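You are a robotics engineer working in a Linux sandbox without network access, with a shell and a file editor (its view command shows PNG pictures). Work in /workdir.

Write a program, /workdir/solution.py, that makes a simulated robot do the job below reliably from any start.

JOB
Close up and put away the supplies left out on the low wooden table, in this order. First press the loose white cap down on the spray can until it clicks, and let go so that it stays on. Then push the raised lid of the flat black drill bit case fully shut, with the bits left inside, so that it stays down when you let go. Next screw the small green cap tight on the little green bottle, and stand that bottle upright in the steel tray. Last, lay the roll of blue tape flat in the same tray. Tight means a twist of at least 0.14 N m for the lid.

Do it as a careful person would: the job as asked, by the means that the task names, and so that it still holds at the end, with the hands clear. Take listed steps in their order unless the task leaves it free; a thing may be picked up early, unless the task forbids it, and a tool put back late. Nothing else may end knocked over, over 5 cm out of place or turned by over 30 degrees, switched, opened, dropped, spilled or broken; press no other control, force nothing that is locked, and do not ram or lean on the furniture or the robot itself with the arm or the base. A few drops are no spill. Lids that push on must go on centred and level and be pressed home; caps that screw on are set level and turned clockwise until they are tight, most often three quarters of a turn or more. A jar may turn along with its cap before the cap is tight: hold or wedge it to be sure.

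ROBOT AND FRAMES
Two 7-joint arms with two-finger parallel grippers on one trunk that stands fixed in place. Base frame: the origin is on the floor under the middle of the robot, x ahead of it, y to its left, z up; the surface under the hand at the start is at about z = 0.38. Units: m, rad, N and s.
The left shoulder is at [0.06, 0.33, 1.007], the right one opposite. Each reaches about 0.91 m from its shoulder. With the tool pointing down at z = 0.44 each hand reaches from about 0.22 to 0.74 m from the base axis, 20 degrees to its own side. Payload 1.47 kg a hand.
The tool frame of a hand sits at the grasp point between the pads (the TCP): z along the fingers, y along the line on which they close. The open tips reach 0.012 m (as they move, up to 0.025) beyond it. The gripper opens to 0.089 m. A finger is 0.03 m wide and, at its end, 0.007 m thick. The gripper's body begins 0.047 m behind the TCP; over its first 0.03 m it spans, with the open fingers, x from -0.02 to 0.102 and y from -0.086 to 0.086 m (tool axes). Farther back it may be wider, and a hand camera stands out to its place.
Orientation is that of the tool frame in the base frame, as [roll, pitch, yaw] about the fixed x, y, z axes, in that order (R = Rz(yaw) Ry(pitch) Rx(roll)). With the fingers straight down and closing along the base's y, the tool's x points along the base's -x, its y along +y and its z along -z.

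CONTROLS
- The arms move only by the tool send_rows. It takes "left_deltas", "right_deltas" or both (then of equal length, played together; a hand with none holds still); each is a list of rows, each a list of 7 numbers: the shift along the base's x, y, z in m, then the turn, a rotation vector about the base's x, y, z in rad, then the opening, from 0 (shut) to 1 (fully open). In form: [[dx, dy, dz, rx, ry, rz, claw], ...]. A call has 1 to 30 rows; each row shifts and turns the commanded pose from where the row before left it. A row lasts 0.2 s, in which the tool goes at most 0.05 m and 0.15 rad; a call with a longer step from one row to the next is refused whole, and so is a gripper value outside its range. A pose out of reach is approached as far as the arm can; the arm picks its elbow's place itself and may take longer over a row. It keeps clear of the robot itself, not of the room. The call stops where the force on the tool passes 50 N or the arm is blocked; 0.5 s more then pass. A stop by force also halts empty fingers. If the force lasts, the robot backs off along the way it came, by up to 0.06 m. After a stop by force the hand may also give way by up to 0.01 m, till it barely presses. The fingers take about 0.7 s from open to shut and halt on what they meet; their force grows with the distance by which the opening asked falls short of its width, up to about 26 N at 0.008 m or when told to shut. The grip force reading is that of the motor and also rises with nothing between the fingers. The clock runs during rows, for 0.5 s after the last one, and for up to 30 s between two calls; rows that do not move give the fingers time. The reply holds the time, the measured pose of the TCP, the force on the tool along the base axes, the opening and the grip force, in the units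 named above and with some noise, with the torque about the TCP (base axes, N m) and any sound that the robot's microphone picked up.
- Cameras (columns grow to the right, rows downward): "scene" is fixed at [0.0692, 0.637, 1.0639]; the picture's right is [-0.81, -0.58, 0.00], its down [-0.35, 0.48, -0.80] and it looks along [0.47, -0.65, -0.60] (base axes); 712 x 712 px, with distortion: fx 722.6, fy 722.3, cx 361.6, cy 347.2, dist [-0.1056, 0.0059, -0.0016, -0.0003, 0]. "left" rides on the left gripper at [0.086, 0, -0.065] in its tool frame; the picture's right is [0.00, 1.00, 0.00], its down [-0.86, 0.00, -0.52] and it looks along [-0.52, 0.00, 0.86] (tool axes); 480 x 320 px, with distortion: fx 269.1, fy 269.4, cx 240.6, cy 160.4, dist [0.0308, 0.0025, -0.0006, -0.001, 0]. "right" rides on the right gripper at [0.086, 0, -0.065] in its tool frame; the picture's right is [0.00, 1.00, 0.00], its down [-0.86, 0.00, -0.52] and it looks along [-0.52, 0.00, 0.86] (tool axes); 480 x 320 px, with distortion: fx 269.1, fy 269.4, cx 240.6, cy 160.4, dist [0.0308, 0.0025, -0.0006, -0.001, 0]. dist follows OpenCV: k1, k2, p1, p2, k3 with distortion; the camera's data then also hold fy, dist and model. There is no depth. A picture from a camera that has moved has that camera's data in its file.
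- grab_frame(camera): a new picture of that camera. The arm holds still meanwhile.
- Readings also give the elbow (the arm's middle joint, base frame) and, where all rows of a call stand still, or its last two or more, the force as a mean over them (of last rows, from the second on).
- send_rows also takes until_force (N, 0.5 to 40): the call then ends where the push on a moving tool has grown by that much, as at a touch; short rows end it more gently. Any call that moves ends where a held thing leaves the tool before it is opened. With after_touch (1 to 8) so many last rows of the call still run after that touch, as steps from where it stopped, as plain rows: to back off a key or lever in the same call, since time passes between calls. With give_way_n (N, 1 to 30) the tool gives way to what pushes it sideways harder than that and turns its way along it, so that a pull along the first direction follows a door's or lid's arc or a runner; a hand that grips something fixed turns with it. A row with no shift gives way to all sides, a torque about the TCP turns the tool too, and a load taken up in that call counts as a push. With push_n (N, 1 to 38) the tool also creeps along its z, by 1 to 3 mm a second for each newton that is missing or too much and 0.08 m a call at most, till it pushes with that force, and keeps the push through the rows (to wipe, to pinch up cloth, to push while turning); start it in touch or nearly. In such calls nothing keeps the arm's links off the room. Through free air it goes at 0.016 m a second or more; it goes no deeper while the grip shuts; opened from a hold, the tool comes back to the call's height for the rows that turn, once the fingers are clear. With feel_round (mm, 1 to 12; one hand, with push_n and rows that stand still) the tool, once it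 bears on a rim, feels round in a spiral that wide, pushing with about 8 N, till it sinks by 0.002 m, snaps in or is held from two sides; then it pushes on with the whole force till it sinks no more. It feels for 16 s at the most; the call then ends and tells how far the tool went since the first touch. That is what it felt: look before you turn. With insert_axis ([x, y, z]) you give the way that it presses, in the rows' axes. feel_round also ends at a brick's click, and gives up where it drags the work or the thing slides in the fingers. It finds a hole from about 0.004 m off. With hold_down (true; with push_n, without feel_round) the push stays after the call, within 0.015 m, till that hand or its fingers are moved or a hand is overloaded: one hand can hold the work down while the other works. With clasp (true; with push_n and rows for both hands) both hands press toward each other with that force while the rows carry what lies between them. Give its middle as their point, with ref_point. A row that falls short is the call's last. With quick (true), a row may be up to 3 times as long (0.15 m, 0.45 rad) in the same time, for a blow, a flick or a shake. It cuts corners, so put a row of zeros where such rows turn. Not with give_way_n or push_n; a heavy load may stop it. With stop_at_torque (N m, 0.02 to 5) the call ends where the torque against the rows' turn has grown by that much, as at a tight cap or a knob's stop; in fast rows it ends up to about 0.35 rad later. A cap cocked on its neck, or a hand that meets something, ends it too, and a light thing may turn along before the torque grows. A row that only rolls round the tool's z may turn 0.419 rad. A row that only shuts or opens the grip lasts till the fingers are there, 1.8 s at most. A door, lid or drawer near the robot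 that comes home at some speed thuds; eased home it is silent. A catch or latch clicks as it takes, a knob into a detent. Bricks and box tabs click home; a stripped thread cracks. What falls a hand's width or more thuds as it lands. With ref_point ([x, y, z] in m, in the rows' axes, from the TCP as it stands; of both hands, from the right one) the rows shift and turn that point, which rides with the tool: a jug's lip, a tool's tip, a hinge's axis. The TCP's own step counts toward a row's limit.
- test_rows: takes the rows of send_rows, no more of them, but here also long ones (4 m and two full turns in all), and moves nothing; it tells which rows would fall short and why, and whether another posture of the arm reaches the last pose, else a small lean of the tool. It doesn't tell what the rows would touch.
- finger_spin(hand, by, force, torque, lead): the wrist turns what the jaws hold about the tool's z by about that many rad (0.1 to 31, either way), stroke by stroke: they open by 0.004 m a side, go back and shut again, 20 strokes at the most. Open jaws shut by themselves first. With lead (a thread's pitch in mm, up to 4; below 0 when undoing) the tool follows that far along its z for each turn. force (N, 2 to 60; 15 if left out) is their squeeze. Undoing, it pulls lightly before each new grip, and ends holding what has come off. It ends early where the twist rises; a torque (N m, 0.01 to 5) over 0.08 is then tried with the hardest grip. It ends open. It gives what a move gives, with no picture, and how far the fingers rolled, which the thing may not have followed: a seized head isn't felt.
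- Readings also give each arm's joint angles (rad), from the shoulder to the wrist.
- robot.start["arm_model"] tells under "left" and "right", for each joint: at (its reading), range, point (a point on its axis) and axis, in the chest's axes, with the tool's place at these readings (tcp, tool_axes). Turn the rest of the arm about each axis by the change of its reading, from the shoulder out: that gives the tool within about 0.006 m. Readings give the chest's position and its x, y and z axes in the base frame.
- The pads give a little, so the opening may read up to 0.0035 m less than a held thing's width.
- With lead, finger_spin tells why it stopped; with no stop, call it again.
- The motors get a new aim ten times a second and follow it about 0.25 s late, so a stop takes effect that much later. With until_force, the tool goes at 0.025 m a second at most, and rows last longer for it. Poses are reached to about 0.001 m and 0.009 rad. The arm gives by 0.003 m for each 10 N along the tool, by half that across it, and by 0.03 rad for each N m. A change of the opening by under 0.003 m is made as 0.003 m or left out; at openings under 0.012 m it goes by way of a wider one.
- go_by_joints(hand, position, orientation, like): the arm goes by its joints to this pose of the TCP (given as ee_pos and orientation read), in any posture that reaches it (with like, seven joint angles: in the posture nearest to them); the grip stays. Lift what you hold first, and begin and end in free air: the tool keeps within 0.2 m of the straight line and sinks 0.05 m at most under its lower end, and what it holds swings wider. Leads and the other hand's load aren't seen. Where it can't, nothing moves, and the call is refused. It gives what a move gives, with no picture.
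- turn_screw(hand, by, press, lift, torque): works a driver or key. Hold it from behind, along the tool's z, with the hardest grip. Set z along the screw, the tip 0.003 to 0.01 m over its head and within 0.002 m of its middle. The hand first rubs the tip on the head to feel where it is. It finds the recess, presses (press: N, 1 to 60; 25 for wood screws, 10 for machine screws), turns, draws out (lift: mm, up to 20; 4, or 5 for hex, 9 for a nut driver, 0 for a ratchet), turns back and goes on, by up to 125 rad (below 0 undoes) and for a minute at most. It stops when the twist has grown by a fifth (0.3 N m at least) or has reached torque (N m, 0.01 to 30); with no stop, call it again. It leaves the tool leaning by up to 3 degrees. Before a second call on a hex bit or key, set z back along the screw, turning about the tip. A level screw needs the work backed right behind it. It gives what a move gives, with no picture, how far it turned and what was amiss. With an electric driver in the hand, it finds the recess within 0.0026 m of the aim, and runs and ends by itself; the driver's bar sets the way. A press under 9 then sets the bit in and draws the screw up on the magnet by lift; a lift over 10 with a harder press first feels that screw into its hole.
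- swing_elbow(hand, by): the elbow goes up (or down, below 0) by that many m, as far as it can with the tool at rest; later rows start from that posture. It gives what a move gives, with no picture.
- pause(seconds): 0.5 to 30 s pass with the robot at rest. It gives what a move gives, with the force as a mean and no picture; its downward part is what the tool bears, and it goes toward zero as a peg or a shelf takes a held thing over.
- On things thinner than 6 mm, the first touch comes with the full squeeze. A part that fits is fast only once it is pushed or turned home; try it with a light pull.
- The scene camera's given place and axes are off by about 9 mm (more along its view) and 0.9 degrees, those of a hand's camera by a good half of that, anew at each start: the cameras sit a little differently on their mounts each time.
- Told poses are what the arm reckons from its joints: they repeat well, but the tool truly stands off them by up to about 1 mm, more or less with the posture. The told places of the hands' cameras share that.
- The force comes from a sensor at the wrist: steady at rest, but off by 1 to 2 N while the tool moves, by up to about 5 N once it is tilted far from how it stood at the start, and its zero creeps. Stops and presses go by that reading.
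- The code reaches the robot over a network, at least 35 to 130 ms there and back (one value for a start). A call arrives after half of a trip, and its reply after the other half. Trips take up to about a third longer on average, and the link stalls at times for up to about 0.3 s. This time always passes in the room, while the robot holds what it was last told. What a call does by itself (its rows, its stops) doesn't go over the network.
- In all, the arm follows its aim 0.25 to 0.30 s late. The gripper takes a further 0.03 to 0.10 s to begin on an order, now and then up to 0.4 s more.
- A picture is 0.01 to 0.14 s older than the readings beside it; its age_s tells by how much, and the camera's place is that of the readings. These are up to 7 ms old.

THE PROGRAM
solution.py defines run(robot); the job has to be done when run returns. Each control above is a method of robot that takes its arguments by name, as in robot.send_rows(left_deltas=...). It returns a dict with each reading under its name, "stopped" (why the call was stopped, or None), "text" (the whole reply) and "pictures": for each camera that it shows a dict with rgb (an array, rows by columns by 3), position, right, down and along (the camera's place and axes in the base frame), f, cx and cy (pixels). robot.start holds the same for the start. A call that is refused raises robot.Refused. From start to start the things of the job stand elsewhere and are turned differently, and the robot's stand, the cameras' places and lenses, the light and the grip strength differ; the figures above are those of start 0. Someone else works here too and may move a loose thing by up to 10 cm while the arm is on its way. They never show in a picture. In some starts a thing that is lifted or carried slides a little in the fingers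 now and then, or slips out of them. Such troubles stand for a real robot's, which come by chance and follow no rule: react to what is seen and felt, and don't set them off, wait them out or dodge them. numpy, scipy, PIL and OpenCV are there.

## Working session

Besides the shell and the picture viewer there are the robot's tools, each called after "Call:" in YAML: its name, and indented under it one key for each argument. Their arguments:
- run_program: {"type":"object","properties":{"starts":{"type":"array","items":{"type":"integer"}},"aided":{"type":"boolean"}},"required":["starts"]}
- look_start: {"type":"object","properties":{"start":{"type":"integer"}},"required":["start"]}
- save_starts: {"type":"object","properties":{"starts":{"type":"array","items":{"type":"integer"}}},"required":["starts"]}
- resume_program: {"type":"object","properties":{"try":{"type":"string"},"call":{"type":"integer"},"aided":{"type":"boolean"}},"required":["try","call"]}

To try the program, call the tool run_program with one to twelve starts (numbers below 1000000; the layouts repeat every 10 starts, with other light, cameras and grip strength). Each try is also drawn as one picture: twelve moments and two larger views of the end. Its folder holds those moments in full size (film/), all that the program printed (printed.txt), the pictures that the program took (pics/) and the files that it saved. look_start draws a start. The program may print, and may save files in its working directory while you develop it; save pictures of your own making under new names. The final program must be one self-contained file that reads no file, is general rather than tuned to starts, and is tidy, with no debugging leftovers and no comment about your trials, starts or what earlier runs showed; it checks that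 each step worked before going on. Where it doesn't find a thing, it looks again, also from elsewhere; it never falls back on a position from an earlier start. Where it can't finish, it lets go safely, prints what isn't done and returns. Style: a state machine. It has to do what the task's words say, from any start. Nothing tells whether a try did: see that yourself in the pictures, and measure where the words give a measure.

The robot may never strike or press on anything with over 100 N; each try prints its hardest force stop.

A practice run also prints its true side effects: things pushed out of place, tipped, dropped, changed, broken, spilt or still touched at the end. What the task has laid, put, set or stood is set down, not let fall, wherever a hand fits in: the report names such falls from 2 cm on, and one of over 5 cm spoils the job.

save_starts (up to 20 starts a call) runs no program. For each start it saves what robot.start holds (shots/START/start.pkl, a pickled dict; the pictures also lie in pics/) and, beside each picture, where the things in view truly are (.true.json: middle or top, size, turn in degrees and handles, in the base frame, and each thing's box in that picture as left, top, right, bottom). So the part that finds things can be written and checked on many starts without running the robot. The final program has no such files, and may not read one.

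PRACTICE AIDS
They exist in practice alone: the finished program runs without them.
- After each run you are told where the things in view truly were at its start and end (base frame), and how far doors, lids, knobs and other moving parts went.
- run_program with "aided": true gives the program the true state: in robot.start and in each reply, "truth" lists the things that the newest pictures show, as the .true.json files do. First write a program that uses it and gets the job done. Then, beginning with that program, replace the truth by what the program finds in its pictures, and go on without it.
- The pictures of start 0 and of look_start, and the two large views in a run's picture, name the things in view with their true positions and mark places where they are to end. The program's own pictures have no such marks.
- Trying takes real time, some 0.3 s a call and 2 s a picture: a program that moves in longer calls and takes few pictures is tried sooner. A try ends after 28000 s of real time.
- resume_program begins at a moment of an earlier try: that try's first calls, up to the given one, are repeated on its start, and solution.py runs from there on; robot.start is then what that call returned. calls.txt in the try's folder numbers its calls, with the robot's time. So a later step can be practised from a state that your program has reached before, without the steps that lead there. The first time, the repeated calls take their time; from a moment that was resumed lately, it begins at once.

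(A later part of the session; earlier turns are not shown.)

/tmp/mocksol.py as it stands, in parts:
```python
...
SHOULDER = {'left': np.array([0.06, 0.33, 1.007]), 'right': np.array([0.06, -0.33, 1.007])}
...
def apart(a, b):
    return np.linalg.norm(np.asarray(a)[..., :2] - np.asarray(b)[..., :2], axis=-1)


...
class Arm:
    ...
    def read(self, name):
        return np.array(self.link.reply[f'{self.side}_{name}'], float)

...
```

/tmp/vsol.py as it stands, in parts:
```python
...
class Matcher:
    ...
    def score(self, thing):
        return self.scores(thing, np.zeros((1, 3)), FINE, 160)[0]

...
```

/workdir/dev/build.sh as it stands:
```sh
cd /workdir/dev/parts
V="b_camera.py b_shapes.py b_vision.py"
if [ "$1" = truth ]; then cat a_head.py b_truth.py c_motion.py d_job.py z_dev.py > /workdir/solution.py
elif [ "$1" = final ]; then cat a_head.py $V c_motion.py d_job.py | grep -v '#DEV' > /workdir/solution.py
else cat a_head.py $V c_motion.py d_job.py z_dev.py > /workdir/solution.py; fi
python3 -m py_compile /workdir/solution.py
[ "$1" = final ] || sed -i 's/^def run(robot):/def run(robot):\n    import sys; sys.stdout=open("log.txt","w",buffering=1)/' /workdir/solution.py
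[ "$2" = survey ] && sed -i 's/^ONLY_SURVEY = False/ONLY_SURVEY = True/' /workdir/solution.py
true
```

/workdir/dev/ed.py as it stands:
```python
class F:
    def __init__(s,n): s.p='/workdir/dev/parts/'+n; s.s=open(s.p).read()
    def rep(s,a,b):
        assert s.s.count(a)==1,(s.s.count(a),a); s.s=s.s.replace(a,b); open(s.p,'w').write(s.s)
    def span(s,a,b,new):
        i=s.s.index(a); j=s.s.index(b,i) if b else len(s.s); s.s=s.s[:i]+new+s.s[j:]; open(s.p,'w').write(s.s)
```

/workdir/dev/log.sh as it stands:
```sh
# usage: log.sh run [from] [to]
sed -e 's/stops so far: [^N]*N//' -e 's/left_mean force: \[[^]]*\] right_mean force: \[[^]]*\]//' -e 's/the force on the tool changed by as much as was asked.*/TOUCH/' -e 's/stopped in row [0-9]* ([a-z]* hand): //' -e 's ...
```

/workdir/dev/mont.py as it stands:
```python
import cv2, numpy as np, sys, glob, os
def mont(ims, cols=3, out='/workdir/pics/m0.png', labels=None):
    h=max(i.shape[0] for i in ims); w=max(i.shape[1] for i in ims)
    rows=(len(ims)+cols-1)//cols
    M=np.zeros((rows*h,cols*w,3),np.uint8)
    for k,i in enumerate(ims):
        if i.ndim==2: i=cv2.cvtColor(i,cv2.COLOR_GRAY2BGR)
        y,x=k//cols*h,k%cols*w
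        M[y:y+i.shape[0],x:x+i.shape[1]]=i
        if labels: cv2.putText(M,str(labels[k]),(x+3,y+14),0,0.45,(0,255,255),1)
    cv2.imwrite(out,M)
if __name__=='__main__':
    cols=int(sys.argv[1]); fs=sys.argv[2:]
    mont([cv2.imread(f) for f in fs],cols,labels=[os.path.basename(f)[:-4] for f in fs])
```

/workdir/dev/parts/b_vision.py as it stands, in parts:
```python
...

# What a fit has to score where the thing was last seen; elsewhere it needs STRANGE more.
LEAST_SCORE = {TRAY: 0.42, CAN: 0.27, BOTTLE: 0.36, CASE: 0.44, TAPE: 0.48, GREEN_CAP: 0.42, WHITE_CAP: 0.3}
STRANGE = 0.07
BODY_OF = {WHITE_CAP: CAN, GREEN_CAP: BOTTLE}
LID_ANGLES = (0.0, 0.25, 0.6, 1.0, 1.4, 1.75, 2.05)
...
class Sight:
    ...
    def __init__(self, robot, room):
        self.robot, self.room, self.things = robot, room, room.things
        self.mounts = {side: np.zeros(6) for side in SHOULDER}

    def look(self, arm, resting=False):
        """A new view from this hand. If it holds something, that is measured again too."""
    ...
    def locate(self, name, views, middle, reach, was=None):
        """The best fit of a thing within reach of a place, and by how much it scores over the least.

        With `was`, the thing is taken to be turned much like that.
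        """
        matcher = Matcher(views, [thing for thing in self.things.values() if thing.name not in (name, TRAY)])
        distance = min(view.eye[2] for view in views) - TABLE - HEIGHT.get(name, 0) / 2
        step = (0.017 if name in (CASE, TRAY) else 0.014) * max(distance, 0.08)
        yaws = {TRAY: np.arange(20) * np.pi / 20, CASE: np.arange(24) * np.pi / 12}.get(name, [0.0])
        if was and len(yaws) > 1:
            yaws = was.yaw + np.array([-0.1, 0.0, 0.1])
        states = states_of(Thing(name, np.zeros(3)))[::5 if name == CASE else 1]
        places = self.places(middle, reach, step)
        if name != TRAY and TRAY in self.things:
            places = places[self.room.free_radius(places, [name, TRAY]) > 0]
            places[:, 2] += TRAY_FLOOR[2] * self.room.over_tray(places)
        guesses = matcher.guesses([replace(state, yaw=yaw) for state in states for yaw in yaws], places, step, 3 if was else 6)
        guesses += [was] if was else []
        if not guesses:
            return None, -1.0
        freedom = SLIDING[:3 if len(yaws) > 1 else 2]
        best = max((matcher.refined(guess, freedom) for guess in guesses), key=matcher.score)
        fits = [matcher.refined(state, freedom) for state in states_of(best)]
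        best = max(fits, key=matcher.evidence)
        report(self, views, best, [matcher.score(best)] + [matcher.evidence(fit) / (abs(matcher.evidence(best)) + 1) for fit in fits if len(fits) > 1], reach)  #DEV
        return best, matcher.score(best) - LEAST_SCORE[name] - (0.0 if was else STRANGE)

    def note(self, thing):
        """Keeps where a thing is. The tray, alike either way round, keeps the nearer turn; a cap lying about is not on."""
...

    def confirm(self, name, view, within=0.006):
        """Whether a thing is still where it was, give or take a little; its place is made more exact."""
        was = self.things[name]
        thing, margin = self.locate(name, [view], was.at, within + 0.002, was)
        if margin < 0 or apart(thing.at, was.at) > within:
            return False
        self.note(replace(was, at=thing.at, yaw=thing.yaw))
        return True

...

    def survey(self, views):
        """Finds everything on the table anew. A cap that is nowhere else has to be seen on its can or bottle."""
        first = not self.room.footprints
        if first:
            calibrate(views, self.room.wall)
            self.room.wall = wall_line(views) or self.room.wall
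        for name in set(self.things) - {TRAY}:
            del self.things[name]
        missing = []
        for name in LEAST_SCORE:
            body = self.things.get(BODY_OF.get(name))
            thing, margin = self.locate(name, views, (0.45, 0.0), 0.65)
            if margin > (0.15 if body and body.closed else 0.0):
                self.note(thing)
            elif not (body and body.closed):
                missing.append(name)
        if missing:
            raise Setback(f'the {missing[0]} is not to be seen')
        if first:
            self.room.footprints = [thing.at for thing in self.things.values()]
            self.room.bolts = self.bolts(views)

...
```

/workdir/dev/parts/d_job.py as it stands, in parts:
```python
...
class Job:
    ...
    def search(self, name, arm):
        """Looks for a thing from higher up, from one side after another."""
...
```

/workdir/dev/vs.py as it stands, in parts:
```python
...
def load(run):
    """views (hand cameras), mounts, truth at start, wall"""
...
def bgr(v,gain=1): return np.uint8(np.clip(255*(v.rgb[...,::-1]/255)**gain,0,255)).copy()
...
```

```bash
cd /workdir/dev && cat > stats.py <<'E'
import sys,re,glob,numpy as np,collections
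D=collections.defaultdict(list)
for r in sys.argv[1:]:
  for f in sorted(glob.glob(f'/workdir/runs/{r}_start*/log.txt')):
    st='';look=''
    for l in open(f):
        if l[0]!=' ': st=l.strip()
        if l.startswith('    look'): look=l.split()[-1]
        m=re.search(r'SEE (.*) reach (\S+) .*?\[(0\.\d*|-0\.\d*|1\.\d*)([^\]]*)\]( err \[(.*)\])?',re.sub(r'(reach \S+) \[.*?\]',r'\1',l))
        if m:
            e=np.hypot(*np.array(m[6].split(),float)) if m[6] else -1
            kind={'0.65':'survey','0.15':'wide'}.get(m[2],'near')
            if st=='check' and 'cap' in m[1]: e=99
            D[m[1],kind,'true' if 0<=e<8 else 'false' if e>0 else '?'].append((float(m[3]),f.split('/')[3][:3]+f.split('/')[3][9:]+':'+look))
        m=re.search(r'HELD (.*?) (0\.\d+|unseen)',l)
        if m: D[m[1],'held','true'].append((0 if m[2]=='unseen' else float(m[2]),f.split('/')[3][:3]+f.split('/')[3][9:]+':'+look))
for k in sorted(D):
    v=sorted(D[k],reverse=k[2]=='false'); print(*k,len(v),'med %.2f'%np.median([a for a,_ in v]),' '.join('%.2f(%s)'%x for x in v[:4]))
E
python3 stats.py 023 024 025; python3 - <<'E'
import sys; sys.path.insert(0,'/workdir/dev')
from vs import *
V,M,T,wall=load('025_start41')
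mont([bgr(V[i],.8) for i in (45,46,47)],3)
E
```

```text
bottle held true 75 med 0.66 0.55(02547:35) 0.57(02549:37) 0.58(02434:19) 0.58(02545:38)
bottle near ? 1 med 0.10 0.10(02430:59)
bottle near true 203 med 0.69 0.33(02430:32) 0.33(02430:50) 0.35(02430:41) 0.35(02434:29)
bottle survey true 65 med 0.67 0.49(02541:53) 0.51(0230:5) 0.52(0230:32) 0.52(0230:56)
bottle firm held true 4 med 0.66 0.52(0232:15) 0.65(0232:25) 0.66(0232:26) 0.70(0232:16)
drill bit case near ? 12 med 0.65 -0.50(02433:13) -0.20(02435:14) 0.40(02547:15) 0.50(02542:16)
drill bit case near true 7 med 0.54 0.51(02549:14) 0.52(0232:11) 0.52(0232:11) 0.54(02544:14)
drill bit case survey true 65 med 0.75 0.55(0230:56) 0.56(0230:20) 0.56(0230:32) 0.56(0230:44)
green cap held true 40 med 0.60 0.34(02433:31) 0.34(02548:32) 0.41(02545:34) 0.45(02548:31)
green cap near true 32 med 0.74 0.64(02541:25) 0.64(02542:28) 0.65(02433:27) 0.68(02549:27)
green cap survey false 12 med 0.30 0.34(02436:49) 0.33(02545:56) 0.33(02544:53) 0.32(02542:54)
green cap survey true 53 med 0.78 0.75(02436:5) 0.77(0230:56) 0.77(0231:41) 0.77(02430:47)
green cap firm held true 2 med 0.65 0.60(0232:22) 0.69(0232:21)
spray can near true 43 med 0.58 0.35(0232:10) 0.46(02434:12) 0.49(02541:13) 0.49(02547:13)
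spray can survey true 65 med 0.60 0.42(02431:18) 0.46(02431:32) 0.47(0232:38) 0.54(02430:65)
tape held true 39 med 0.75 0.30(02433:42) 0.60(02545:46) 0.64(02547:46) 0.67(02436:41)
tape near true 46 med 0.80 0.60(02545:45) 0.67(02547:47) 0.68(02436:43) 0.70(02433:55)
tape survey true 65 med 0.87 0.61(02541:53) 0.67(02549:53) 0.72(0232:38) 0.74(02436:49)
tape firm held true 2 med 0.72 0.70(0232:30) 0.74(0232:31)
tray near true 62 med 0.65 0.42(02541:45) 0.43(02541:46) 0.50(02541:47) 0.54(02541:39)
tray survey true 65 med 0.60 0.56(0230:20) 0.56(0230:32) 0.56(0230:44) 0.56(0230:5)
tray wide false 1 med 0.37 0.37(02541:45)
white cap held true 51 med 0.43 0.20(02547:12) 0.24(02544:12) 0.25(02436:11) 0.27(02430:11)
white cap near true 212 med 0.38 0.29(0231:23) 0.29(0231:43) 0.29(0231:43) 0.29(02545:8)
white cap survey false 32 med 0.35 0.43(02430:65) 0.43(02430:38) 0.42(02436:49) 0.42(02433:61)
white cap survey true 33 med 0.62 0.58(0230:20) 0.58(0230:44) 0.58(0230:68) 0.58(02545:5)
white cap firm held true 6 med 0.20 0.10(0232:8) 0.11(0232:9) 0.14(0230:12) 0.26(0230:11)
```

View /workdir/pics/m0.png

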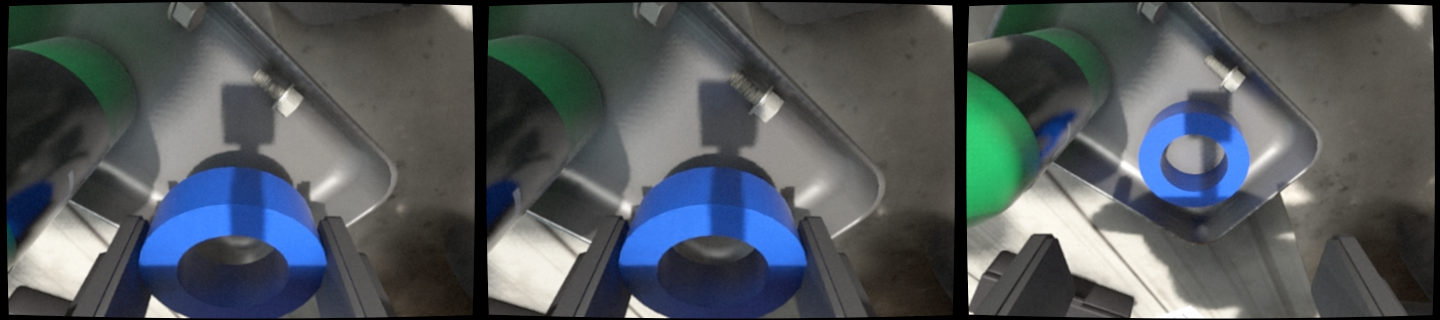

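```bash
cd /workdir/dev && grep -h "SEE drill" ../runs/024_start33/log.txt ../runs/024_start35/log.txt ../runs/025_start47/log.txt | cut -c1-170; sh log.sh 025_start45 52 82 | cut -c1-150; cat v12.py; python3 - <<'E'
import sys; sys.path.insert(0,'/workdir/dev')
from vs import *
ims=[]
for r,ii in (('025_start45',(6,7,8)),('025_start47',(6,8,12))):
    V,M,T,wall=load(r); ims+=[bgr(V[i],1) for i in ii]
mont(ims,3)
E
```

```text
    SEE drill bit case reach 0.65 [0.5101 0.1097 0.38  ] yaw -0.01  [0.75 0.66 0.51 0.48 0.5  0.47 1.   0.53] err [ 0.1 -0.3]
    SEE drill bit case reach 0.012 [0.5095 0.11   0.38  ] yaw 0.01  [ 0.53  0.6   0.42 -0.34 -0.05  0.1   1.    0.46] err [-0.5 -0. ]
    SEE drill bit case reach 0.012 [0.5117 0.1092 0.38  ] yaw -0.00 closed [ 0.77  1.    0.57  0.35  0.02  0.15  0.13 -0.19] err [ 0.7 -0.8]
    SEE drill bit case reach 0.65 [0.5107 0.1092 0.38  ] yaw 0.00 closed [0.77 1.   0.78 0.62 0.54 0.6  0.61 0.53] err [-0.3 -0.8]
    SEE drill bit case reach 0.65 [0.5106 0.1092 0.38  ] yaw 0.00 closed [0.78 1.   0.78 0.64 0.57 0.61 0.62 0.53] err [-0.4 -0.8]
    SEE drill bit case reach 0.65 [0.5099 0.06   0.38  ] yaw 0.00  [0.78 0.52 0.4  0.4  0.42 0.47 1.   0.52] err [-0.1  0. ]
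    SEE drill bit case reach 0.012 [0.5089 0.0612 0.38  ] yaw -0.00  [0.66 0.56 0.56 0.49 0.21 0.08 1.   0.4 ] err [-1.1  1.2]
    SEE drill bit case reach 0.012 [0.5118 0.0594 0.38  ] yaw 0.01 closed [ 0.71  1.    0.61  0.41 -0.21  0.01 -0.22 -0.43] err [-0.2  1.4]
    SEE drill bit case reach 0.65 [0.5115 0.059  0.38  ] yaw 0.01 closed [0.74 1.   0.8  0.69 0.55 0.51 0.54 0.46] err [-0.5  1. ]
    SEE drill bit case reach 0.65 [0.5117 0.0592 0.38  ] yaw 0.01 closed [0.74 1.   0.81 0.72 0.61 0.52 0.55 0.48] err [-0.3  1.2]
    SEE drill bit case reach 0.65 [0.5115 0.0593 0.38  ] yaw 0.01 closed [0.74 1.   0.76 0.64 0.56 0.52 0.56 0.46] err [-0.5  1.3]
    SEE drill bit case reach 0.65 [0.5117 0.0592 0.38  ] yaw 0.01 closed [0.75 1.   0.78 0.69 0.54 0.47 0.51 0.44] err [-0.3  1.2]
    SEE drill bit case reach 0.65 [0.5118 0.0589 0.38  ] yaw 0.01 closed [0.73 1.   0.81 0.71 0.61 0.54 0.56 0.5 ] err [-0.2  0.9]
    SEE drill bit case reach 0.65 [0.5108 0.1097 0.38  ] yaw -0.00  [0.74 0.53 0.38 0.36 0.41 0.44 1.   0.55] err [ 0.8 -0.3]
    SEE drill bit case reach 0.012 [0.5089 0.1118 0.38  ] yaw -0.01  [ 0.59  0.58  0.34  0.11 -0.21  0.07  1.    0.33] err [-1.1  1.8]
    SEE drill bit case reach 0.012 [0.5124 0.1107 0.38  ] yaw 0.00 closed [ 0.74  1.    0.63  0.56  0.06  0.08  0.06 -0.34] err [0.4 1.7]
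    SEE drill bit case reach 0.65 [0.5122 0.109  0.38  ] yaw -0.00 closed [0.78 1.   0.81 0.63 0.52 0.57 0.61 0.53] err [0.2 0. ]
52 grasp right 0.45 cost 2.19 yaws -3.0 -0.3 (np.float64(0.18),array([ 0.6, 1.2,-0.1, 1.5,-1.1, 0.3,-1.2]))
53 grasp right 0.6 cost 2.59 yaws -4.35 -0.3 None
54 try white cap right cost 1.71 [ 0.2829 -0.1191  0.418  -2.85    0.3   ]
55 r 77.1 [0.282,-0.1208,0.6412] yaw -2.85 tilt 0.30 F [0.2,-0.1,0.1] Tz -0.01 o 0.0887 q [0.5,0.5,0.1,2.5,0.1,0.4,0.3]
56 r 78.5 [0.2824,-0.1207,0.4892] yaw -2.84 tilt 0.30 F [-0.2,0.3,0.1] Tz 0.01 o 0.0887 q [0.6,1.1,0.1,2.2,0.1,0.1,0.3]
57 look 6
58 SEE white cap reach 0.012 [ 0.2788 -0.1204  0.38  ]   [0.48] err [-1.2 -0.4]
59 r 80.8 [0.2786,-0.1225,0.4542] yaw -2.84 tilt 0.30 F [0.1,-0.1,-0.1] Tz 0.0 o 0.0887 q [0.6,1.2,0.1,2.2,0.1,0.1,0.2]
60 look 7
61 SEE white cap reach 0.008 [ 0.2794 -0.1203  0.38  ]   [0.4] err [-0.6 -0.3]
62 r 83.1 [0.2792,-0.1221,0.4192] yaw -2.84 tilt 0.30 F [0.2,-0.1,0.3] Tz -0.01 o 0.0887 q [0.6,1.3,0.1,2.0,0.1,0.1,0.2]
63 look 8
64 SEE white cap reach 0.008 [ 0.2796 -0.1199  0.38  ]   [0.29] err [-0.4  0.1]
65 r 84.4 [0.2792,-0.1225,0.4887] yaw -2.84 tilt 0.30 F [0.2,-0.1,0.0] Tz -0.01 o 0.0887 q [0.6,1.1,0.1,2.2,0.1,0.1,0.3]
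66 grasp left 0.6 cost 9.24 yaws -1.05 -0.3 (np.float64(0.05),array([ 0.4, 1.2, 0.1, 1.4,-2.1, 0.2,-1. ]))
67 grasp right 0.0 cost 1.87 yaws -2.4 -1.2 None
68 grasp right 0.15 cost 1.27 yaws -2.7 -1.05 (np.float64(0.0),array([ 0.4, 1.2, 0.2, 1.3,-0.5, 0.6,-1.2]))
69 grasp right 0.3 cost 1.51 yaws -2.85 -0.9 (np.float64(0.06),array([ 0.5, 1.2, 0.1, 1.3,-0.7, 0.6,-1.1]))
70 grasp right 0.45 cost 1.98 yaws -3.0 -0.9 (np.float64(0.09),array([ 0.6, 1.3, 0.1, 1.3,-0.8, 0.7,-1. ]))
71 grasp right 0.6 cost 2.45 yaws -3.0 -0.75 (np.float64(0.09),array([ 0.6, 1.3, 0. , 1.3,-1. , 0.7,-0.9]))
72 try white cap right cost 1.27 [ 0.2794 -0.1203  0.418  -2.7     0.15  ]
73 r 86.5 [0.2793,-0.1211,0.4882] yaw -2.70 tilt 0.15 F [0.2,-0.2,0.1] Tz 0.0 o 0.0887 q [0.7,1.1,0.0,2.3,0.0,-0.1,0.2]
74 look 9
75 SEE white cap reach 0.012 [ 0.2801 -0.1199  0.38  ]   [0.5] err [0.1 0.1]
76 r 89.0 [0.2804,-0.1207,0.4537] yaw -2.69 tilt 0.15 F [-0.2,-0.1,0.2] Tz -0.01 o 0.0887 q [0.7,1.2,0.0,2.2,0.0,-0.2,0.2]
77 look 10
78 SEE white cap reach 0.008 [ 0.2796 -0.1201  0.38  ]   [0.41] err [-0.4 -0.1]
79 r 91.2 [0.2797,-0.1214,0.4184] yaw -2.69 tilt 0.15 F [0.0,-0.3,0.3] Tz -0.01 o 0.0887 q [0.7,1.3,0.0,2.1,0.0,-0.2,0.2]
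80 look 11
81 SEE white cap reach 0.008 [ 0.2801 -0.1199  0.38  ]   [0.32] err [0.1 0.1]
82 r 92.2 [0.2797,-0.1214,0.4186] yaw -2.69 tilt 0.15 F [0.0,-0.3,0.3] Tz -0.01 o 0.0887 q [0.7,1.3,0.0,2.1,0.0,-0.2,0.2]
"""moved things: false local scores, wide search"""
from vs import *
from dataclasses import replace
import collections, multiprocessing as mp
cv2.setNumThreads(1); S.report=lambda *a:None
def one(run):
    rng=np.random.default_rng(0); R=[]
    V,M,T,wall=job(run)
    for k,v in enumerate(V):
        if k<6: continue
        tcp=np.array(v.shot['pose'][0]); held=v.shot.get('load')
        c=[n for n,t in v.things.items() if n!=held and n in v.truth and S.apart(t.at,tcp)<(.075 if n in(S.TRAY,S.CASE) else .03) and not(held==S.BOTTLE and n==S.GREEN_CAP)]
        if held and held in v.truth:
            t=v.truth[held]; A=v.shot['pose'][1]
            v.load=S.Thing(held,np.array(t['centre'])-S.UP*t['size'][2]/2,yaw=np.arctan2(-A[0,1],A[1,1]),closed=held==S.BOTTLE and v.things[held].closed)
        for n in c:
            room=S.Room(); room.wall=wall; room.things.update({a:b for a,b in v.things.items() if a!=held}); s=S.Sight(None,room)
            t=v.things[n]; key=n+(' low' if tcp[2]-t.at[2]-S.HEIGHT.get(n,.02)<.025 else '')
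            true=s.locate(n,[v],t.at,.012,t)[1]
            if true<.3: continue
            fs=[]
            for j in range(3):
                was=replace(t,at=t.at+S.heading(np.array(rng.uniform(0,7)))*rng.uniform(.025,.07))
                th,sc=s.locate(n,[v],was.at,.012,was)
                fs.append(sc if S.apart(th.at,t.at)>.004 else 0)
            t0=time.time(); e=0
            if 'low' not in key: th,sc=s.locate(n,[v],was.at,.14); e=1000*S.apart(th.at,t.at)
            R.append((key,true,max(fs),e,time.time()-t0,f'{run} {k}'))
    return R
with mp.Pool(2) as P: R=sum(P.map(one,JOBS[:12]),[])
for k in sorted({r[0] for r in R}):
    r=np.array([x[1:5] for x in R if x[0]==k]); print(f'{k:16s} n {len(r):3d} true min/10 {np.percentile(r[:,0],[0,10]).round(2)} false 50/90/max {np.percentile(r[:,1],[50,90,100]).round(2)} wide bad {(r[:,2]>4).sum()} time {r[:,3].mean():.1f}',[x[5] for x in R if x[0]==k and x[3]>4])
```

View /workdir/pics/m0.png

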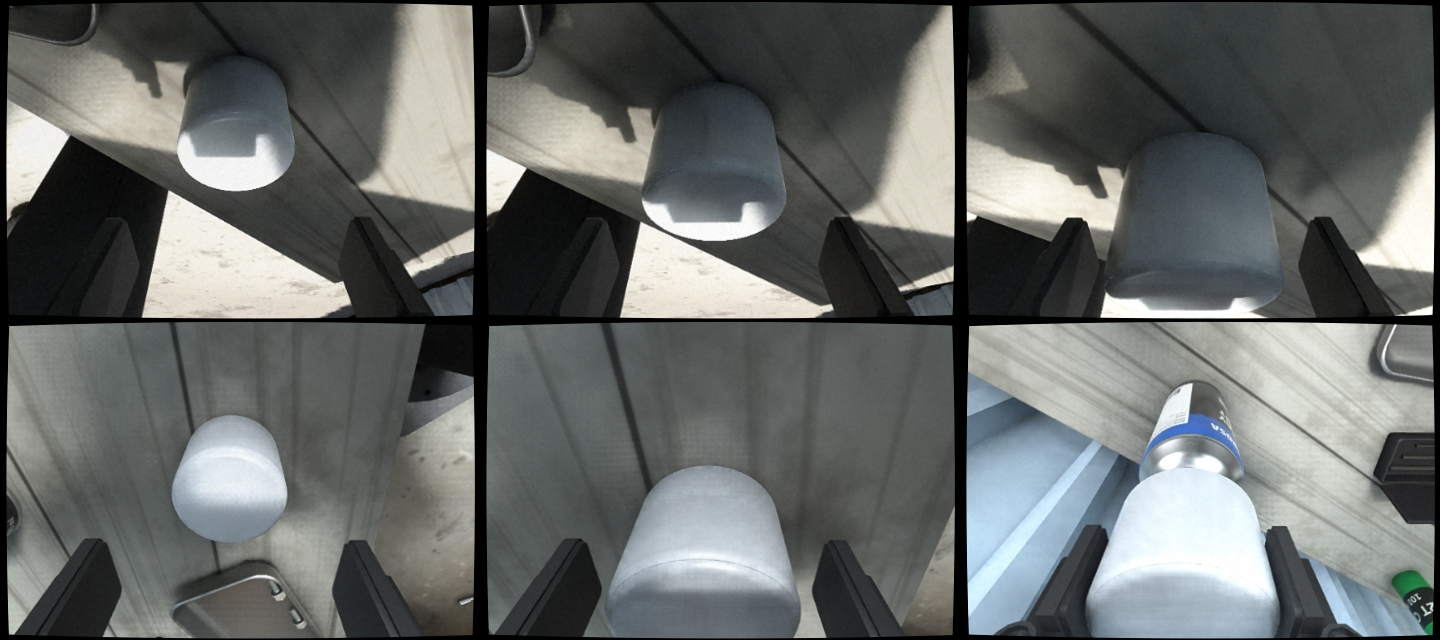

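```bash
cd /workdir/dev && python3 - <<'E'
from ed import F
f=F('b_vision.py')
f.rep("""        self.mounts = {side: np.zeros(6) for side in SHOULDER}
""","""        self.mounts = {side: np.zeros(6) for side in SHOULDER}
        self.missed, self.faint = set(), set()
""")
f.rep("""        return best, matcher.score(best) - LEAST_SCORE[name] - (0.0 if was else STRANGE)
""","""        return best, matcher.score(best) - LEAST_SCORE[name] + (FAINT * (name in self.faint) if was else -STRANGE)
""")
f.rep("""# What a fit has to score where the thing was last seen; elsewhere it needs STRANGE more.
""","""# What a fit has to score where the thing was last seen. Elsewhere it needs STRANGE more;
# a thing that has been missed though it stayed put is hard to make out, and needs FAINT less.
""")
f.rep("STRANGE = 0.07\n","STRANGE, FAINT = 0.07, 0.1\n")
f.span("    def confirm(self","    def survey(self",'''    def accept(self, name, thing, margin):
        """Keeps a new fit of a known thing if it is good enough. Returns whether it was."""
        if margin < 0:
            self.missed.add(name)
            return False
        if name in self.missed and apart(thing.at, self.things[name].at) < 0.004:
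            self.faint.add(name)
        self.missed.discard(name)
        self.note(thing)
        return True

    def confirm(self, name, view, within=0.006):
        """Whether a thing is still where it was, give or take a little; its place is made more exact."""
        was = self.things[name]
        thing, margin = self.locate(name, [view], was.at, within + 0.002, was)
        return apart(thing.at, was.at) < within and self.accept(name, replace(was, at=thing.at, yaw=thing.yaw), margin)

    def find(self, name, views, anywhere=False):
        """Looks for a thing where it was and then all round there. Returns whether it was found."""
        was = self.things[name]
        fits = [self.locate(name, views, was.at, 0.012, was)]
        if anywhere or fits[0][1] < STRANGE + FAINT * (name in self.faint):
            fits.append(self.locate(name, views, was.at, 0.15))
        return self.accept(name, *max(fits, key=lambda fit: fit[1]))

''')
s=open('stats.py').read().replace(r"\[(0\.\d*|-0\.\d*|1\.\d*)",r"\[ ?(0\.\d*|-0\.\d*|1\.\d*)")
open('stats.py','w').write(s)
E
sh build.sh vision
```

```text
(no output)
```

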